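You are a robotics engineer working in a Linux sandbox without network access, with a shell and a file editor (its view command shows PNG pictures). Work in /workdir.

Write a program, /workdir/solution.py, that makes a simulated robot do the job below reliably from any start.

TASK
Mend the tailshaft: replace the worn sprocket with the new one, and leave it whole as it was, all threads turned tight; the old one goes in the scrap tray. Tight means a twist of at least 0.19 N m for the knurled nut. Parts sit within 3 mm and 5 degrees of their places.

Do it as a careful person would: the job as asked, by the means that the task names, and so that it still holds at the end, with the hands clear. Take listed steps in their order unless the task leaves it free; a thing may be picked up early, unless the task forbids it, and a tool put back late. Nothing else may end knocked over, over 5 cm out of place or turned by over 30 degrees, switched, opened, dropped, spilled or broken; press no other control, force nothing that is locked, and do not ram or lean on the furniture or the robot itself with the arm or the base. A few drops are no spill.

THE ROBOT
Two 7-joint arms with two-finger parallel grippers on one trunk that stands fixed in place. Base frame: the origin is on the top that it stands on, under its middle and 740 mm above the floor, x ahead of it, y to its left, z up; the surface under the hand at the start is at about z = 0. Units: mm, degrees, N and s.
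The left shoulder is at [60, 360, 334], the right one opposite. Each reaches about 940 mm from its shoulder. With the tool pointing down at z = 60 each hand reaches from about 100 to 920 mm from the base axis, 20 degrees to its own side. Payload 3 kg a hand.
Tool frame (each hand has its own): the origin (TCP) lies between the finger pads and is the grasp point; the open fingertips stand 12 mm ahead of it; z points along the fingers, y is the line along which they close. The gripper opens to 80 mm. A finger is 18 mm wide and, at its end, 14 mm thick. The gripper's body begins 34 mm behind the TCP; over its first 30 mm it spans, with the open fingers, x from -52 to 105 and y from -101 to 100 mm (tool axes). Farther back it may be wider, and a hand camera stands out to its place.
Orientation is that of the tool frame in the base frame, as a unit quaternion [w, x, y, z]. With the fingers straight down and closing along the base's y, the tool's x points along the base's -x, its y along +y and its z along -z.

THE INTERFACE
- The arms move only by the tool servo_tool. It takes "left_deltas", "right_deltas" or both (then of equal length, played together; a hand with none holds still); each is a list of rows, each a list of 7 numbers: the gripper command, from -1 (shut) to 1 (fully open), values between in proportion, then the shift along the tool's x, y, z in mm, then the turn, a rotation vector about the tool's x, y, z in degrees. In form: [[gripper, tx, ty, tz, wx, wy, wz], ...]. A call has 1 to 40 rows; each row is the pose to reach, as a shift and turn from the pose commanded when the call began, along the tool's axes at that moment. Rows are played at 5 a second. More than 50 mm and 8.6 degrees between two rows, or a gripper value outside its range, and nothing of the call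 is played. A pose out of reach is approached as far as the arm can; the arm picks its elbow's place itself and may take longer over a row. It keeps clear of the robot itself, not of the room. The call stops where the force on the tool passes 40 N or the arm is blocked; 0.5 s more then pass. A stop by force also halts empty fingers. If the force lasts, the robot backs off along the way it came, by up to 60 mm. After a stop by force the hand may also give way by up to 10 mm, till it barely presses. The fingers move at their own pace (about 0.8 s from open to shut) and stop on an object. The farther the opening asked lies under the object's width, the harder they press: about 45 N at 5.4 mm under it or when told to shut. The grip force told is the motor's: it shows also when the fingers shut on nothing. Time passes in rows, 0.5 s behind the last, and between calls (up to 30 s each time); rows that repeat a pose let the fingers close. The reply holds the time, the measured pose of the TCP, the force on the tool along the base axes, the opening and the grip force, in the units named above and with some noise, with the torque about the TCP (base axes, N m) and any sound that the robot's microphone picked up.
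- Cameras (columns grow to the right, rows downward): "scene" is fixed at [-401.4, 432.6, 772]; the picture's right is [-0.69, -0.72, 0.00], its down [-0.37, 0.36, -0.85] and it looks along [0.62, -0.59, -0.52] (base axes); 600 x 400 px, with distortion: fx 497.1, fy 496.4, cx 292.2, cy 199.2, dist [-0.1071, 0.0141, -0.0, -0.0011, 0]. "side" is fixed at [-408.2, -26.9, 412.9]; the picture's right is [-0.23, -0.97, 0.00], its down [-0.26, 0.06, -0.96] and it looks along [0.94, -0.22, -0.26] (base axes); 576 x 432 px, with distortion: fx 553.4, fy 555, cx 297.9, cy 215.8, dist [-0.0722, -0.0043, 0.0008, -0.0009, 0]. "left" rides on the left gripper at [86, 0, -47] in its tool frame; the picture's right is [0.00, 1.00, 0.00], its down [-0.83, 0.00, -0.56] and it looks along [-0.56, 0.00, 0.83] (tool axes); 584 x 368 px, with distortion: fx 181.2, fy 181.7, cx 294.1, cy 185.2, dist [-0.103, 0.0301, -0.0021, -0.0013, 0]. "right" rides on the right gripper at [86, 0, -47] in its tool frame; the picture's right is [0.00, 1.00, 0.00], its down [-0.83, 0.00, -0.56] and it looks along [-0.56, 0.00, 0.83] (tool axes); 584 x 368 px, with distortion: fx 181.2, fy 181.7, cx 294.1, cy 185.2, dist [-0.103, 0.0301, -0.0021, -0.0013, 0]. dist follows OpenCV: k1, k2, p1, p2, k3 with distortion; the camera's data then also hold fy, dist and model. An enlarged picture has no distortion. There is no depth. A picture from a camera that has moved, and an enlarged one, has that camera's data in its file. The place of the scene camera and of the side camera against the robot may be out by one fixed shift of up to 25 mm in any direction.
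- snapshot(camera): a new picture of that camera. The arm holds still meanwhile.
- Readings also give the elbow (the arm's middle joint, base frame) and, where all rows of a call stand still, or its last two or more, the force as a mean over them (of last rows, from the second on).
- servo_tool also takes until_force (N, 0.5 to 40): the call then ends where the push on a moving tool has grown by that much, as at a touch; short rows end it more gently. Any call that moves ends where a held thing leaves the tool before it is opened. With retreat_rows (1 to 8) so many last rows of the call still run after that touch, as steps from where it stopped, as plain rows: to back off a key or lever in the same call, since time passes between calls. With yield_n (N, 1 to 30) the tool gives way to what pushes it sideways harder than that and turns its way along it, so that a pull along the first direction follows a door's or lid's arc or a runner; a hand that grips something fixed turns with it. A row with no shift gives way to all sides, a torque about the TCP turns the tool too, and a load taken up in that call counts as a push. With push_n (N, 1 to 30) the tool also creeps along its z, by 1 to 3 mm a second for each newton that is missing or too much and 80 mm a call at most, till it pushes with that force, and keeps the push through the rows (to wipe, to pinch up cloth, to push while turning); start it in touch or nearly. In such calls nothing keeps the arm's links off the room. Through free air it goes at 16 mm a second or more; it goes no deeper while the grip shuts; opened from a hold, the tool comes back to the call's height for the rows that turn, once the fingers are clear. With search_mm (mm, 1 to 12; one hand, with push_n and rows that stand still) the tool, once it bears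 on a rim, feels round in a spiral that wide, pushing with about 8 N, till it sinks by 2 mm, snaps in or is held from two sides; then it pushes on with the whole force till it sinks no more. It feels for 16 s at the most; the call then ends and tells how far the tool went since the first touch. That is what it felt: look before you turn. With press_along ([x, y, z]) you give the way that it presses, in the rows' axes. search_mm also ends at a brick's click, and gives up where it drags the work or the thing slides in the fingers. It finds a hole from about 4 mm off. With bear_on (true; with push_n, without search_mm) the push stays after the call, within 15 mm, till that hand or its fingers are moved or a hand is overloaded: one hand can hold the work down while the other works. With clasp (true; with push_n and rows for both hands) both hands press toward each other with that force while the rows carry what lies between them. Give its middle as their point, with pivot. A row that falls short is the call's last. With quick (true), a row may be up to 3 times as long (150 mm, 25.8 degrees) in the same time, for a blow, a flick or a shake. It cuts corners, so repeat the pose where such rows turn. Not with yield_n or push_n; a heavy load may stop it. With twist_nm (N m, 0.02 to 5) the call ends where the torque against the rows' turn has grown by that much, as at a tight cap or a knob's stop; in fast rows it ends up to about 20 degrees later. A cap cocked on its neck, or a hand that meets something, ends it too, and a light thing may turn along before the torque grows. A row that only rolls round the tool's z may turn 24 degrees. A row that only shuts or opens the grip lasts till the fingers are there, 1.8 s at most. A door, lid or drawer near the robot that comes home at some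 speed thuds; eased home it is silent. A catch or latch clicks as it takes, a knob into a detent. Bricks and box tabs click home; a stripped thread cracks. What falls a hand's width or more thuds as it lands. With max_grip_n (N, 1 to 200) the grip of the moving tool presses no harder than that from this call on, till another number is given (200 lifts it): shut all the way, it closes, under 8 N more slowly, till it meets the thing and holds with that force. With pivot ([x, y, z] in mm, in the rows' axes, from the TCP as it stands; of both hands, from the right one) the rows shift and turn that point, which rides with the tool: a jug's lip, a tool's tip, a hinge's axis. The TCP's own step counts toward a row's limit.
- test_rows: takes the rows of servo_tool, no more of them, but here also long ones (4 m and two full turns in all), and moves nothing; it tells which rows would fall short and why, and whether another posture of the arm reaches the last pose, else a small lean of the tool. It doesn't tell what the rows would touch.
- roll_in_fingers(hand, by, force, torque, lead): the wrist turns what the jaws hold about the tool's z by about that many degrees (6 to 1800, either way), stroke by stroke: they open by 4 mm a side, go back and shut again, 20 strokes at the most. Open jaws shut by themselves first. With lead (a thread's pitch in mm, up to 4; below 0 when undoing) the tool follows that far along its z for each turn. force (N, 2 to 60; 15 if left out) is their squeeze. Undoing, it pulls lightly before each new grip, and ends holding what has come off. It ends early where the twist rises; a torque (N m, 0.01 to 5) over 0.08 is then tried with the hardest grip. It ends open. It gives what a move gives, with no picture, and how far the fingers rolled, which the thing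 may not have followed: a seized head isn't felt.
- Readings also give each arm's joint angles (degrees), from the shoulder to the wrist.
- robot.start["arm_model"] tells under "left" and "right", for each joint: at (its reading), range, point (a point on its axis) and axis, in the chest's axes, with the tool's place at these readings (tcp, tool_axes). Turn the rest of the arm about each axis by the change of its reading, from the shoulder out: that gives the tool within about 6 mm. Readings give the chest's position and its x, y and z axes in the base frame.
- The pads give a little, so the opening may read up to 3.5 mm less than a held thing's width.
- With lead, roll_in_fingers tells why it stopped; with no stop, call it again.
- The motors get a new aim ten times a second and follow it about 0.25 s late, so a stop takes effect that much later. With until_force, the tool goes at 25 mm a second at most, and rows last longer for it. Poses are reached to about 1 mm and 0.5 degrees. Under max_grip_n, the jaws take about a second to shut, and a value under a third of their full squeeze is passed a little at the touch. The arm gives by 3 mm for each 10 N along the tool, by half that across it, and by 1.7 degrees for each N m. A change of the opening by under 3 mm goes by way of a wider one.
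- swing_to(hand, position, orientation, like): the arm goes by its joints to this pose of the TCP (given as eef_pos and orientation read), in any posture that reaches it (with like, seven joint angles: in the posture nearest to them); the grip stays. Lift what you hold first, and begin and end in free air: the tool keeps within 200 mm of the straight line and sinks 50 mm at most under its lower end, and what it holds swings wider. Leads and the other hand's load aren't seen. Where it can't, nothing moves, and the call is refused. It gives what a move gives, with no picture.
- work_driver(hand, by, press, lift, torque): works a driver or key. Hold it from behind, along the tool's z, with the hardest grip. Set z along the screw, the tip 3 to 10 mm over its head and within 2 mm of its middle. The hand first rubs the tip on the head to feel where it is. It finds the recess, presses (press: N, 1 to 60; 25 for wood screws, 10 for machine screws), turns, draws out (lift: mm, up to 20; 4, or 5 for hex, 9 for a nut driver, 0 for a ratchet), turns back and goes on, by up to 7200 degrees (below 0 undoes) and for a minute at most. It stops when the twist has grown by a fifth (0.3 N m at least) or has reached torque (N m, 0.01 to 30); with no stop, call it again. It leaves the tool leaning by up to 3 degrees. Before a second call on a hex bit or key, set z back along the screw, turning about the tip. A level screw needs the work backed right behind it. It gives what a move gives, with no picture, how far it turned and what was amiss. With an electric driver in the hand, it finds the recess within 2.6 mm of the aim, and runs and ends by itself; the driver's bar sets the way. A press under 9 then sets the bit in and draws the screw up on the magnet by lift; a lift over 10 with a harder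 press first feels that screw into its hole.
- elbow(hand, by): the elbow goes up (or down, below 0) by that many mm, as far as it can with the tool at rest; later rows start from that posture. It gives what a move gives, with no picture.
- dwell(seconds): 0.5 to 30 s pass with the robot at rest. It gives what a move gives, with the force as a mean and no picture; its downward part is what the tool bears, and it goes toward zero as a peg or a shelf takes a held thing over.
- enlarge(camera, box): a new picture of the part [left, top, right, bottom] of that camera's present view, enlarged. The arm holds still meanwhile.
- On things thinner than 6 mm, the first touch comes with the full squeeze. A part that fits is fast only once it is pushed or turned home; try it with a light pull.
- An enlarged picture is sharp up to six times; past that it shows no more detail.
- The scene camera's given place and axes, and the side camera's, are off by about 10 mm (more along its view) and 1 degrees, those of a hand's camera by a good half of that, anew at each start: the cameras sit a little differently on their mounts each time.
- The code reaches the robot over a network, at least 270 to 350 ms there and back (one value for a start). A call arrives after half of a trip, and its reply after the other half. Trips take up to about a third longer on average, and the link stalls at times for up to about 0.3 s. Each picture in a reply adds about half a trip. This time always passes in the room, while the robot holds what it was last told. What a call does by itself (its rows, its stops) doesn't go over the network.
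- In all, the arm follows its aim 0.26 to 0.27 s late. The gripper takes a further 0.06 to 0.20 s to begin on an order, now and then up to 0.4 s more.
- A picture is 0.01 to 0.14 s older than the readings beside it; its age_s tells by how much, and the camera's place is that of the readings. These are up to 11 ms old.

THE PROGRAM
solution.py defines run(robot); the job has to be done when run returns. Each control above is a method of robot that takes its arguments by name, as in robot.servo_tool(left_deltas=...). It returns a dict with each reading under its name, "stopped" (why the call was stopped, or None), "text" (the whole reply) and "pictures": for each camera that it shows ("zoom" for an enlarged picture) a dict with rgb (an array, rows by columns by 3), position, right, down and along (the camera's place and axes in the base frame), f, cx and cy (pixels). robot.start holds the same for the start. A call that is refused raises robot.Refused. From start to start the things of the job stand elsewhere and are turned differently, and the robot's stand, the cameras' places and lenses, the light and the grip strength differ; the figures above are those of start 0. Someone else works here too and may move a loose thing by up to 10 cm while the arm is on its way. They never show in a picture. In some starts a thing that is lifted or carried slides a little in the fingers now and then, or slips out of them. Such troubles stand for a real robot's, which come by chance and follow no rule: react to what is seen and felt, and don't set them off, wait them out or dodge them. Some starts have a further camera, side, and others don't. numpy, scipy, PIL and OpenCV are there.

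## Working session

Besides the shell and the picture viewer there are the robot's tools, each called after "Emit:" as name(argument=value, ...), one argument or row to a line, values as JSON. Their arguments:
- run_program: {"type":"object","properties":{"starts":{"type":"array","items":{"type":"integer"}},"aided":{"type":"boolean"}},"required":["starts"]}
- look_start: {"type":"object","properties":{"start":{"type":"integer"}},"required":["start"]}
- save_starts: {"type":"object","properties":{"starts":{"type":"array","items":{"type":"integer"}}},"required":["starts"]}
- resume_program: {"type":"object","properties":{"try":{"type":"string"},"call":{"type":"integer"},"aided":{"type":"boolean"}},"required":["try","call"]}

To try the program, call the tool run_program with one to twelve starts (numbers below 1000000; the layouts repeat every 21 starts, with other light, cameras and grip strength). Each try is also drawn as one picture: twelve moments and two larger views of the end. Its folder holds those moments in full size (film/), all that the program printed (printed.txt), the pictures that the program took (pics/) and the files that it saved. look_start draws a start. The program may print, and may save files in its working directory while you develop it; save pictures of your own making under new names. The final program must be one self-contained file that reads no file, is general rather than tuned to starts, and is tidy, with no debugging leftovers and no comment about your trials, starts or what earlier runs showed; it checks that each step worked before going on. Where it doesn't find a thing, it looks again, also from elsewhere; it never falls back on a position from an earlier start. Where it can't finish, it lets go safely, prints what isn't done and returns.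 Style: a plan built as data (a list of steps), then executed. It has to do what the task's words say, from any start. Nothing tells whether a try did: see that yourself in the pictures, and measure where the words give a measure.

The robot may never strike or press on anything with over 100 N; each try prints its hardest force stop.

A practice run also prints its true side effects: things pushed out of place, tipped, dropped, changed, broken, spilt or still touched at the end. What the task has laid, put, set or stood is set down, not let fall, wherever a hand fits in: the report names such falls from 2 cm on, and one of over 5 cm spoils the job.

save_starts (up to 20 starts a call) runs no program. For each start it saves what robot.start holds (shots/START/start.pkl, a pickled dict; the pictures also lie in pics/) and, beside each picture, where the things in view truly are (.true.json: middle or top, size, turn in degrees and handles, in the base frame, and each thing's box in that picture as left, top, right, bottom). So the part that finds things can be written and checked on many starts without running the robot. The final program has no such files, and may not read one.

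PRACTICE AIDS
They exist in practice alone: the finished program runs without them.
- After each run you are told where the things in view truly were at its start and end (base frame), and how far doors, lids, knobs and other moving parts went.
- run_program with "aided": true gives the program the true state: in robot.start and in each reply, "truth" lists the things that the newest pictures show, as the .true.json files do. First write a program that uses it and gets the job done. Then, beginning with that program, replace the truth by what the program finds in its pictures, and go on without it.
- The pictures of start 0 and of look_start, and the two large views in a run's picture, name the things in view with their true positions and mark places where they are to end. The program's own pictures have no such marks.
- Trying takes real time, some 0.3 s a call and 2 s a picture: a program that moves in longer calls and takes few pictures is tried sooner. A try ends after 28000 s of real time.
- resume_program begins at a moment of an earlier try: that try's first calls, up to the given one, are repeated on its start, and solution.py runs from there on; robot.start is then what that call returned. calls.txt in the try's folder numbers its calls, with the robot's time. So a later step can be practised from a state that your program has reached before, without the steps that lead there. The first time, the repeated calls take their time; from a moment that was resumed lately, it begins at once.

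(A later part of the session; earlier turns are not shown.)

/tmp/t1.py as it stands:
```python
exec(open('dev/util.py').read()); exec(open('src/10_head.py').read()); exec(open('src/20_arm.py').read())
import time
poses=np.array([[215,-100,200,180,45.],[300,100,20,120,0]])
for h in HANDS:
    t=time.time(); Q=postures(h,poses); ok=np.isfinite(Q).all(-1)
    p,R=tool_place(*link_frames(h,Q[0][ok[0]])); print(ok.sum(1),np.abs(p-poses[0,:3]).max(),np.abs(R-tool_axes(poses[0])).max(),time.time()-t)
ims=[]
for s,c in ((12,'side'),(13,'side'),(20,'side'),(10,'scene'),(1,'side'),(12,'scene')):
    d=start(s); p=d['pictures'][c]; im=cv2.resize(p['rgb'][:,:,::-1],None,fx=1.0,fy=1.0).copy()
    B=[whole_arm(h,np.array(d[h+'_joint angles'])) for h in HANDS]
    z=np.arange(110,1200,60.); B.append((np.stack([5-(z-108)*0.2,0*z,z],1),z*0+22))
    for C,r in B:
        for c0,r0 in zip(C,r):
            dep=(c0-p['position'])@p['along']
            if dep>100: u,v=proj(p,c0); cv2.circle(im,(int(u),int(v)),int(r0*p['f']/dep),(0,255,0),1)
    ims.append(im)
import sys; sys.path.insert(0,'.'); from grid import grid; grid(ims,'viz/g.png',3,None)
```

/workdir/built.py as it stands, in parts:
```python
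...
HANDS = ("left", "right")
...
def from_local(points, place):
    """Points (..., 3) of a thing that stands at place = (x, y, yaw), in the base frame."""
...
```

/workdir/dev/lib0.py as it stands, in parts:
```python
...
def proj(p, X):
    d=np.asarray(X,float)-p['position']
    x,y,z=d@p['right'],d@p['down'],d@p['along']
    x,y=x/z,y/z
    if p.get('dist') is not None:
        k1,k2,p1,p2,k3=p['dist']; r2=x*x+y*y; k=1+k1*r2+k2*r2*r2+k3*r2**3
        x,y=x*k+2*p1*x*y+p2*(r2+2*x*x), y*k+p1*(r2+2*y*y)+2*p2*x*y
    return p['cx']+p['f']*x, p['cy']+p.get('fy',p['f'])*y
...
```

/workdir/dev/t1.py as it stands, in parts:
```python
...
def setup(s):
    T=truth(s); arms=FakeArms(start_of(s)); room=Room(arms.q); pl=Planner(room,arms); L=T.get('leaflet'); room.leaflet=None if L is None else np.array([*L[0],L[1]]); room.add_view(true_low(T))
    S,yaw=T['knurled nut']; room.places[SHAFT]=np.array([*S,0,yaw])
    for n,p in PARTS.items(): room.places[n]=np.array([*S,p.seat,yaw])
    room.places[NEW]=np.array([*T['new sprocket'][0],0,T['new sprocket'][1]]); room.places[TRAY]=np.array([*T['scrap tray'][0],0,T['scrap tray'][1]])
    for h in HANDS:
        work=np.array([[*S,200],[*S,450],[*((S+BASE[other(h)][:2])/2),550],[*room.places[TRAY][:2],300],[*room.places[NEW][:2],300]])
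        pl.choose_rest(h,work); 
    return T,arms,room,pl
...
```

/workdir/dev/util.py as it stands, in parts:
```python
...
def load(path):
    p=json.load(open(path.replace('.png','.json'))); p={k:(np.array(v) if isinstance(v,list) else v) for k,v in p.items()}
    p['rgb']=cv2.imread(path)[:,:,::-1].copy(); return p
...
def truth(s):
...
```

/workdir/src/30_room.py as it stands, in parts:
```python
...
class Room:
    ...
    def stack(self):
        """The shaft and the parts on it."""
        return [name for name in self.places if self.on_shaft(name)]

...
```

View /workdir/viz/a.png

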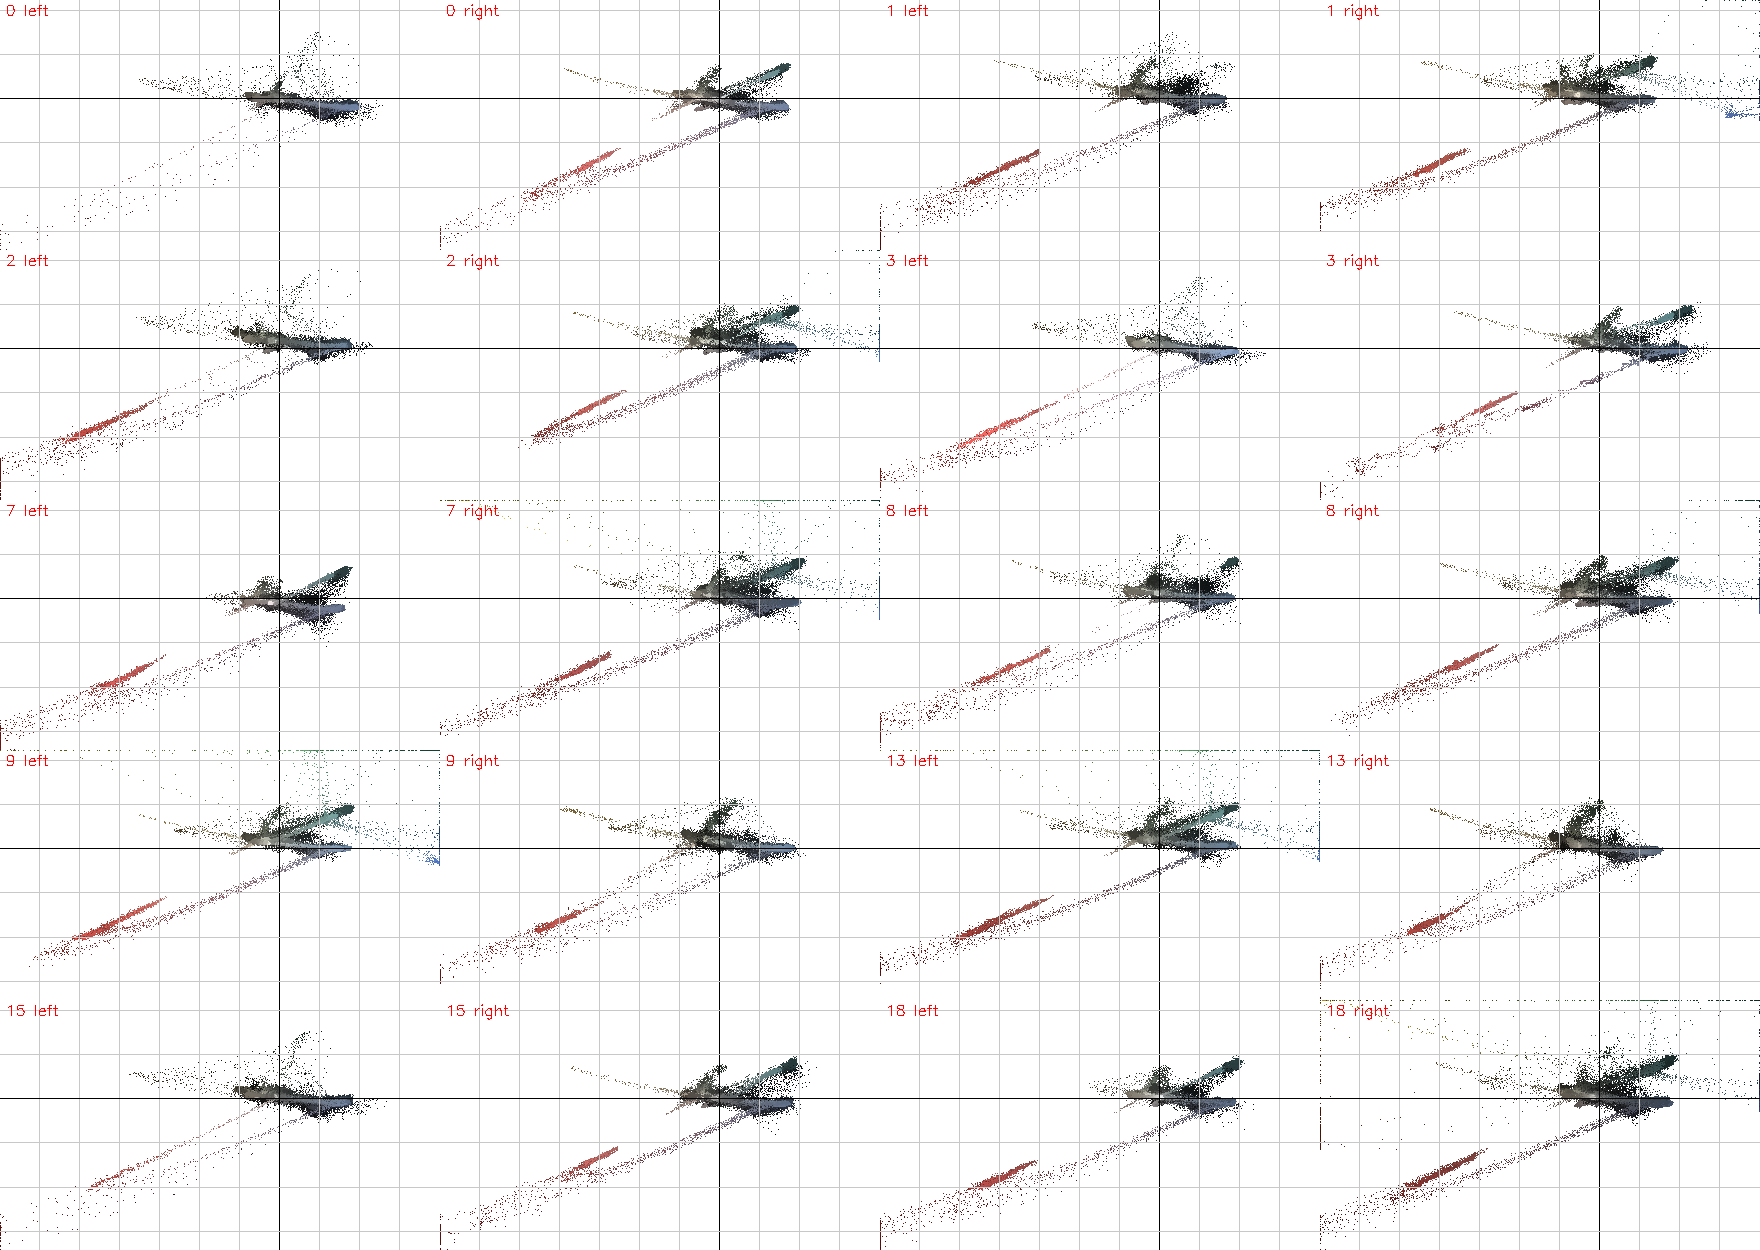

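```bash
cd /workdir; cat > dev/c2.py <<'E'
exec(open('/workdir/dev/t1.py').read().split("if __name__")[0])
for s in range(40):
    st=start_of(s); out=f'{s:2d}'
    for h in HANDS:
        im=cv2.GaussianBlur(st['pictures'][h]['rgb'].astype('f4'),(0,0),0.8); L=np.log(im+4); a=L[...,2]-L[...,0]; b=L[...,1]-(L[...,0]+L[...,2])/2; g=im.mean(-1)
        m=(a>0.13)&(abs(b)<0.09)&(g>30)
        f=np.zeros_like(m); f[300:325,150:175]=1; f[300:325,410:435]=1
        out+=f" | {h} {st[h+'_eef_pos'][0]:.0f},{st[h+'_eef_pos'][1]:.0f},{st[h+'_eef_pos'][2]:.0f} frac {m.mean():.2f} a {np.percentile(a[m],[20,50,80]).round(2)} b {np.median(b[m]):.2f} g {np.median(g[m]):.0f} fing {np.median(a[f]):.2f} {np.median(b[f]):.2f} {np.median(g[f]):.0f}"
    print(out)
E
python3 dev/c2.py
```

```text
 0 | left 485,-14,342 frac 0.26 a [0.32 0.34 0.36] b -0.04 g 99 fing -0.00 -0.00 62 | right 421,-495,308 frac 0.35 a [0.24 0.27 0.3 ] b -0.04 g 102 fing -0.07 0.01 69
 1 | left 547,116,343 frac 0.32 a [0.24 0.26 0.29] b -0.00 g 80 fing -0.07 0.03 61 | right 437,-312,378 frac 0.31 a [0.17 0.2  0.23] b -0.00 g 82 fing -0.15 0.03 85
 2 | left 478,-84,373 frac 0.25 a [0.26 0.29 0.31] b 0.01 g 107 fing 0.01 0.04 65 | right 475,-512,398 frac 0.25 a [0.26 0.29 0.32] b 0.00 g 111 fing -0.05 0.04 59
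 3 | left 541,-20,356 frac 0.28 a [0.31 0.34 0.36] b -0.01 g 90 fing -0.02 0.03 68 | right 405,-446,368 frac 0.28 a [0.31 0.35 0.38] b -0.01 g 107 fing -0.03 0.05 61
 4 | left 546,-72,343 frac 0.23 a [0.39 0.41 0.43] b 0.01 g 88 fing 0.05 0.05 77 | right 372,-510,415 frac 0.23 a [0.27 0.3  0.33] b 0.00 g 79 fing -0.03 0.05 65
 5 | left 484,-31,399 frac 0.35 a [0.26 0.28 0.31] b 0.02 g 80 fing -0.09 0.06 58 | right 382,-435,386 frac 0.32 a [0.25 0.29 0.31] b 0.01 g 94 fing -0.07 0.04 72
 6 | left 480,-69,402 frac 0.23 a [0.19 0.21 0.23] b 0.01 g 115 fing -0.16 0.05 69 | right 410,-486,397 frac 0.27 a [0.19 0.22 0.26] b 0.00 g 98 fing -0.14 0.04 59
 7 | left 465,330,400 frac 0.38 a [0.24 0.26 0.28] b -0.04 g 93 fing -0.01 -0.01 81 | right 481,-60,408 frac 0.38 a [0.3  0.32 0.34] b -0.02 g 86 fing -0.02 0.02 62
 8 | left 553,87,355 frac 0.30 a [0.28 0.31 0.33] b 0.00 g 80 fing -0.00 0.03 72 | right 387,-338,324 frac 0.35 a [0.25 0.28 0.31] b -0.01 g 97 fing -0.05 0.02 77
 9 | left 537,350,408 frac 0.21 a [0.26 0.28 0.29] b 0.00 g 110 fing -0.00 0.03 75 | right 541,-164,367 frac 0.18 a [0.28 0.31 0.33] b 0.00 g 102 fing -0.02 0.04 82
10 | left 580,-49,354 frac 0.24 a [0.28 0.31 0.33] b -0.02 g 99 fing -0.07 0.02 51 | right 372,-574,415 frac 0.24 a [0.26 0.3  0.33] b -0.02 g 105 fing 0.03 0.01 60
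11 | left 445,503,323 frac 0.34 a [0.27 0.3  0.32] b 0.00 g 93 fing 0.04 0.02 87 | right 340,-360,323 frac 0.35 a [0.28 0.31 0.33] b 0.01 g 87 fing -0.01 0.04 67
12 | left 484,-42,363 frac 0.38 a [0.24 0.26 0.28] b -0.01 g 78 fing -0.05 0.02 60 | right 497,-476,339 frac 0.29 a [0.31 0.34 0.36] b -0.03 g 93 fing -0.01 0.00 89
13 | left 471,275,355 frac 0.29 a [0.28 0.3  0.32] b 0.01 g 99 fing 0.02 0.04 61 | right 540,-161,351 frac 0.18 a [0.21 0.24 0.26] b -0.01 g 93 fing -0.09 0.03 70
14 | left 434,513,342 frac 0.34 a [0.31 0.34 0.36] b -0.01 g 75 fing 0.04 0.02 78 | right 340,-360,342 frac 0.30 a [0.23 0.26 0.28] b -0.01 g 89 fing -0.05 0.03 75
15 | left 563,-26,363 frac 0.26 a [0.27 0.29 0.31] b -0.01 g 99 fing -0.01 0.02 62 | right 408,-494,305 frac 0.32 a [0.25 0.28 0.31] b -0.02 g 108 fing 0.03 0.01 73
16 | left 485,-20,346 frac 0.23 a [0.19 0.21 0.23] b 0.00 g 123 fing -0.04 0.02 82 | right 369,-556,340 frac 0.26 a [0.15 0.18 0.21] b -0.01 g 99 fing -0.10 0.03 63
17 | left 435,512,334 frac 0.32 a [0.18 0.21 0.23] b -0.01 g 79 fing -0.13 0.01 67 | right 340,-360,334 frac 0.32 a [0.21 0.23 0.25] b -0.01 g 97 fing -0.10 0.03 76
18 | left 501,414,344 frac 0.35 a [0.3  0.32 0.34] b -0.01 g 73 fing 0.04 0.01 72 | right 541,-136,325 frac 0.34 a [0.26 0.28 0.3 ] b -0.01 g 69 fing 0.01 0.01 60
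19 | left 544,17,382 frac 0.34 a [0.24 0.26 0.29] b -0.01 g 70 fing -0.08 0.02 70 | right 388,-367,354 frac 0.37 a [0.28 0.31 0.33] b -0.02 g 91 fing -0.03 0.02 81
20 | left 594,-88,329 frac 0.18 a [0.24 0.27 0.29] b -0.03 g 131 fing -0.08 -0.00 83 | right 316,-481,333 frac 0.32 a [0.27 0.3  0.33] b -0.02 g 110 fing -0.02 0.01 67
21 | left 554,-78,340 frac 0.19 a [0.15 0.17 0.18] b -0.01 g 99 fing -0.11 0.02 66 | right 301,-436,358 frac 0.33 a [0.22 0.25 0.28] b 0.01 g 84 fing -0.01 0.05 60
22 | left 481,68,394 frac 0.37 a [0.28 0.3  0.33] b -0.00 g 77 fing -0.05 0.03 66 | right 497,-373,322 frac 0.36 a [0.27 0.31 0.33] b 0.00 g 93 fing -0.02 0.04 57
23 | left 599,-29,341 frac 0.26 a [0.28 0.3  0.32] b -0.00 g 106 fing -0.08 0.04 71 | right 411,-500,355 frac 0.27 a [0.27 0.3  0.33] b -0.01 g 105 fing -0.06 0.03 78
24 | left 484,-33,360 frac 0.26 a [0.21 0.23 0.25] b -0.00 g 110 fing -0.05 0.03 98 | right 350,-435,402 frac 0.28 a [0.25 0.28 0.31] b 0.01 g 106 fing 0.00 0.04 76
25 | left 555,-76,308 frac 0.21 a [0.3  0.33 0.35] b -0.01 g 97 fing 0.01 0.02 69 | right 302,-461,377 frac 0.28 a [0.28 0.32 0.35] b -0.01 g 88 fing 0.00 0.03 57
26 | left 476,-92,391 frac 0.37 a [0.22 0.24 0.27] b 0.02 g 80 fing -0.12 0.05 63 | right 430,-514,353 frac 0.31 a [0.19 0.24 0.26] b 0.02 g 84 fing -0.00 0.05 53
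27 | left 484,-30,318 frac 0.20 a [0.33 0.35 0.37] b -0.02 g 106 fing 0.02 0.02 66 | right 331,-407,399 frac 0.28 a [0.23 0.26 0.29] b -0.03 g 92 fing -0.11 0.01 54
28 | left 511,324,329 frac 0.41 a [0.23 0.26 0.28] b 0.02 g 92 fing -0.09 0.05 73 | right 556,-37,385 frac 0.34 a [0.29 0.31 0.33] b 0.02 g 90 fing -0.03 0.05 73
29 | left 575,87,353 frac 0.29 a [0.35 0.38 0.41] b -0.03 g 77 fing 0.01 0.01 69 | right 445,-339,328 frac 0.36 a [0.34 0.38 0.41] b -0.03 g 103 fing 0.07 0.00 81
30 | left 591,289,327 frac 0.24 a [0.29 0.31 0.33] b -0.00 g 141 fing 0.01 0.04 87 | right 612,-110,314 frac 0.16 a [0.27 0.3  0.33] b -0.00 g 114 fing -0.00 0.04 68
31 | left 479,-75,405 frac 0.21 a [0.15 0.17 0.19] b 0.01 g 93 fing -0.10 0.04 56 | right 381,-402,391 frac 0.28 a [0.21 0.24 0.27] b 0.02 g 88 fing -0.12 0.06 55
32 | left 290,434,379 frac 0.33 a [0.32 0.36 0.38] b -0.02 g 82 fing 0.03 0.02 70 | right 340,-360,379 frac 0.33 a [0.36 0.39 0.41] b -0.01 g 86 fing 0.05 0.03 75
33 | left 484,39,387 frac 0.36 a [0.31 0.33 0.36] b 0.01 g 87 fing -0.03 0.05 79 | right 476,-468,402 frac 0.26 a [0.28 0.31 0.33] b 0.00 g 98 fing -0.05 0.04 62
34 | left 533,307,317 frac 0.29 a [0.26 0.28 0.3 ] b -0.02 g 109 fing -0.03 0.03 70 | right 534,-174,398 frac 0.17 a [0.29 0.32 0.33] b -0.00 g 90 fing 0.01 0.03 67
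35 | left 416,527,375 frac 0.30 a [0.24 0.27 0.29] b -0.00 g 85 fing -0.09 0.03 54 | right 340,-360,375 frac 0.30 a [0.34 0.37 0.39] b 0.01 g 94 fing 0.03 0.04 70
36 | left 597,-48,326 frac 0.25 a [0.32 0.34 0.36] b 0.01 g 117 fing -0.03 0.06 71 | right 297,-458,355 frac 0.30 a [0.21 0.24 0.27] b 0.03 g 94 fing -0.04 0.07 86
37 | left 482,-53,408 frac 0.24 a [0.28 0.3  0.32] b 0.01 g 115 fing 0.00 0.04 79 | right 334,-474,349 frac 0.32 a [0.25 0.28 0.32] b 0.00 g 128 fing -0.03 0.04 101
38 | left 460,483,349 frac 0.32 a [0.29 0.32 0.34] b -0.03 g 73 fing -0.00 0.01 72 | right 340,-360,349 frac 0.33 a [0.26 0.28 0.3 ] b -0.02 g 84 fing -0.05 0.01 68
39 | left 514,433,321 frac 0.41 a [0.4  0.43 0.45] b -0.01 g 107 fing 0.10 0.02 121 | right 480,-68,413 frac 0.43 a [0.38 0.42 0.44] b 0.00 g 98 fing 0.12 0.03 76
```

```bash
cd /workdir; ls runs; ls runs/015_start5 runs/013_start5 runs/012_start5 runs/012_start5/pics 2>/dev/null | head -60; cat runs/013_start5/printed.txt | tail -30
```

```text
003_start5
004_start5
005_start5
006_start5
007_start7
008_start5
009_start5
010_start5
011_start5
012_start5
013_start5
014_start0
014_start1
014_start11
014_start13
014_start14
014_start15
014_start18
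014_start2
014_start3
014_start7
014_start8
014_start9
015_start5
runs/012_start5:
calls.txt
film.png
printed.txt
solution.py

runs/013_start5:
calls.txt
film.png
printed.txt
solution.py

runs/015_start5:
calls.txt
film
film.png
log.pkl
log.txt
pics
printed.txt
solution.py
     T [0.01, 0.0, -0.02]
      truth knurled nut [215.0, -100.0, 132.0] yaw 44.0 tilt 0
roll 70 t 729.0 p [ 214.8 -100.   137. ] F [0.3, 0.4, 2.9] w 34.9 gf 17.6 q [19, 15, 50, 140, -21, 33, -108]
     T [-0.04, 0.0, 0.02]
      truth knurled nut [215.0, -100.0, 132.0] yaw -27.0 tilt 0
roll 70 t 731.7 p [215.2 -99.8 136.9] F [0.5, 1.1, 4.1] w 34.9 gf 17.5 q [6, 22, 63, 139, -34, 36, -170]
     T [0.06, 0.02, -0.03]
      truth knurled nut [215.0, -100.0, 131.0] yaw -97.0 tilt 0
    | stopped in row 4 (left hand): the force on the tool changed by as much as was asked; the commanded pose now lies on the row's line, as far along as the tool got
   stopped: stopped in row 4 (left hand): the force on the tool changed by as much as was asked; the commanded pose now lies on the row's line, as far along as the tool got
   at t 735.4 p [215.2 -99.8 136.9] F [1.3, -0.7, 0.2] w 34.9 gf 16.7 q [6, 22, 63, 139, -34, 36, -170]
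pull t 736.8 p [215.2 -99.8 136.9] F [0.4, -0.16, 0.23] w 34.9 gf 17.1 q [6, 22, 63, 139, -34, 36, -170]
      truth knurled nut [215.0, -100.0, 131.0] yaw -97.0 tilt 0
      truth knurled nut [215.0, -100.0, 131.0] yaw -97.0 tilt 0
roll -220 t 742.5 p [214.2 -99.4 137. ] F [-0.4, 0.0, -0.2] w 46.0 gf 0.0 q [42, 10, 29, 141, -10, 30, 34]
     T [-0.02, -0.01, 0.02]
      truth knurled nut [215.0, -100.0, 131.0] yaw -97.0 tilt 0
    | fingers rolled: 900.0
    | strokes: 6
 t 798.6 p [ 215.  -100.1  132.6] F [-0.22, -0.2, 0.0] w 53.6 gf 0.2 q [8, 21, 60, 139, -32, 35, -132]
      truth knurled nut [215.0, -100.0, 127.0] yaw 89.0 tilt 0
    | fingers rolled: 900.0
    | strokes: 6
 t 864.2 p [214.7 -99.7 127.4] F [0.02, -0.04, 0.04] w 53.6 gf 0.0 q [8, 23, 61, 138, -37, 36, -129]
      truth knurled nut [215.0, -100.0, 123.0] yaw -92.0 tilt 0
    | fingers rolled: 63.0
    | strokes: 3
    | stopped: the twist at the wrist rose to the torque asked for
 t 889.2 p [ 215.1 -100.   126.9] F [0.19, -0.08, -0.06] w 53.6 gf 0.1 q [25, 15, 44, 139, -23, 32, -44]
      truth knurled nut [215.0, -100.0, 122.0] yaw -178.0 tilt 0
```

```bash
cd /workdir; cat > dev/c3.py <<'E'
exec(open('/workdir/dev/t1.py').read().split("if __name__")[0])
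def fix(p):
    for k in('position','right','down','along'): p[k]=np.array(p[k])
    return p
def ort(p,c,z,yaw,half,n=640,g=10):
    t=np.linspace(-half,half,n); X,Y=np.meshgrid(t,-t); P=from_local(np.stack([X,Y,0*X+z],-1).reshape(-1,3),(*c,yaw)).reshape(n,n,3); u,v=proj(p,P)
    im=cv2.remap(p['rgb'][...,::-1],u.astype('f4'),v.astype('f4'),cv2.INTER_CUBIC); im=(255*(im/255.)**0.7).astype('u1'); o=im.copy()
    for k in np.arange(-half//g*g,half+1,g):
        i=int(round((k+half)/2/half*(n-1))); cv2.line(o,(i,0),(i,n),(0,255,255)); cv2.line(o,(0,i),(n,i),(0,255,255)); cv2.putText(im,str(int(k)),(i+2,12),0,.4,(0,0,255))
    return cv2.addWeighted(im,.8,o,.2,0)
T=truth(8); d=pickle.load(open('data/survey_8.pkl','rb')); m=pickle.load(open('data/mast5.pkl','rb'))
a=fix(d[2]['pic']); b=fix(d[1]['pic']); print(T['new sprocket'],T['knurled nut'])
ims=[ort(a,T['new sprocket'][0],28,T['new sprocket'][1],45),ort(a,T['new sprocket'][0],20,T['new sprocket'][1],45),ort(b,T['knurled nut'][0],10,T['knurled nut'][1],90),
 ort(fix(m[5]['pic']),(215,-100),130,0,25,g=5),ort(fix(m[2]['pic']),(215,-100),130,0,25,g=5),ort(fix(m[8]['pic']),(215,-100),10,-90,90)]
cv2.imwrite('viz/a.png',np.vstack([np.hstack(ims[:3]),np.hstack(ims[3:])]))
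E
python3 dev/c3.py
```

```text
(array([100., -24.]), 89.0) (array([215.,   0.]), -90.0)
```

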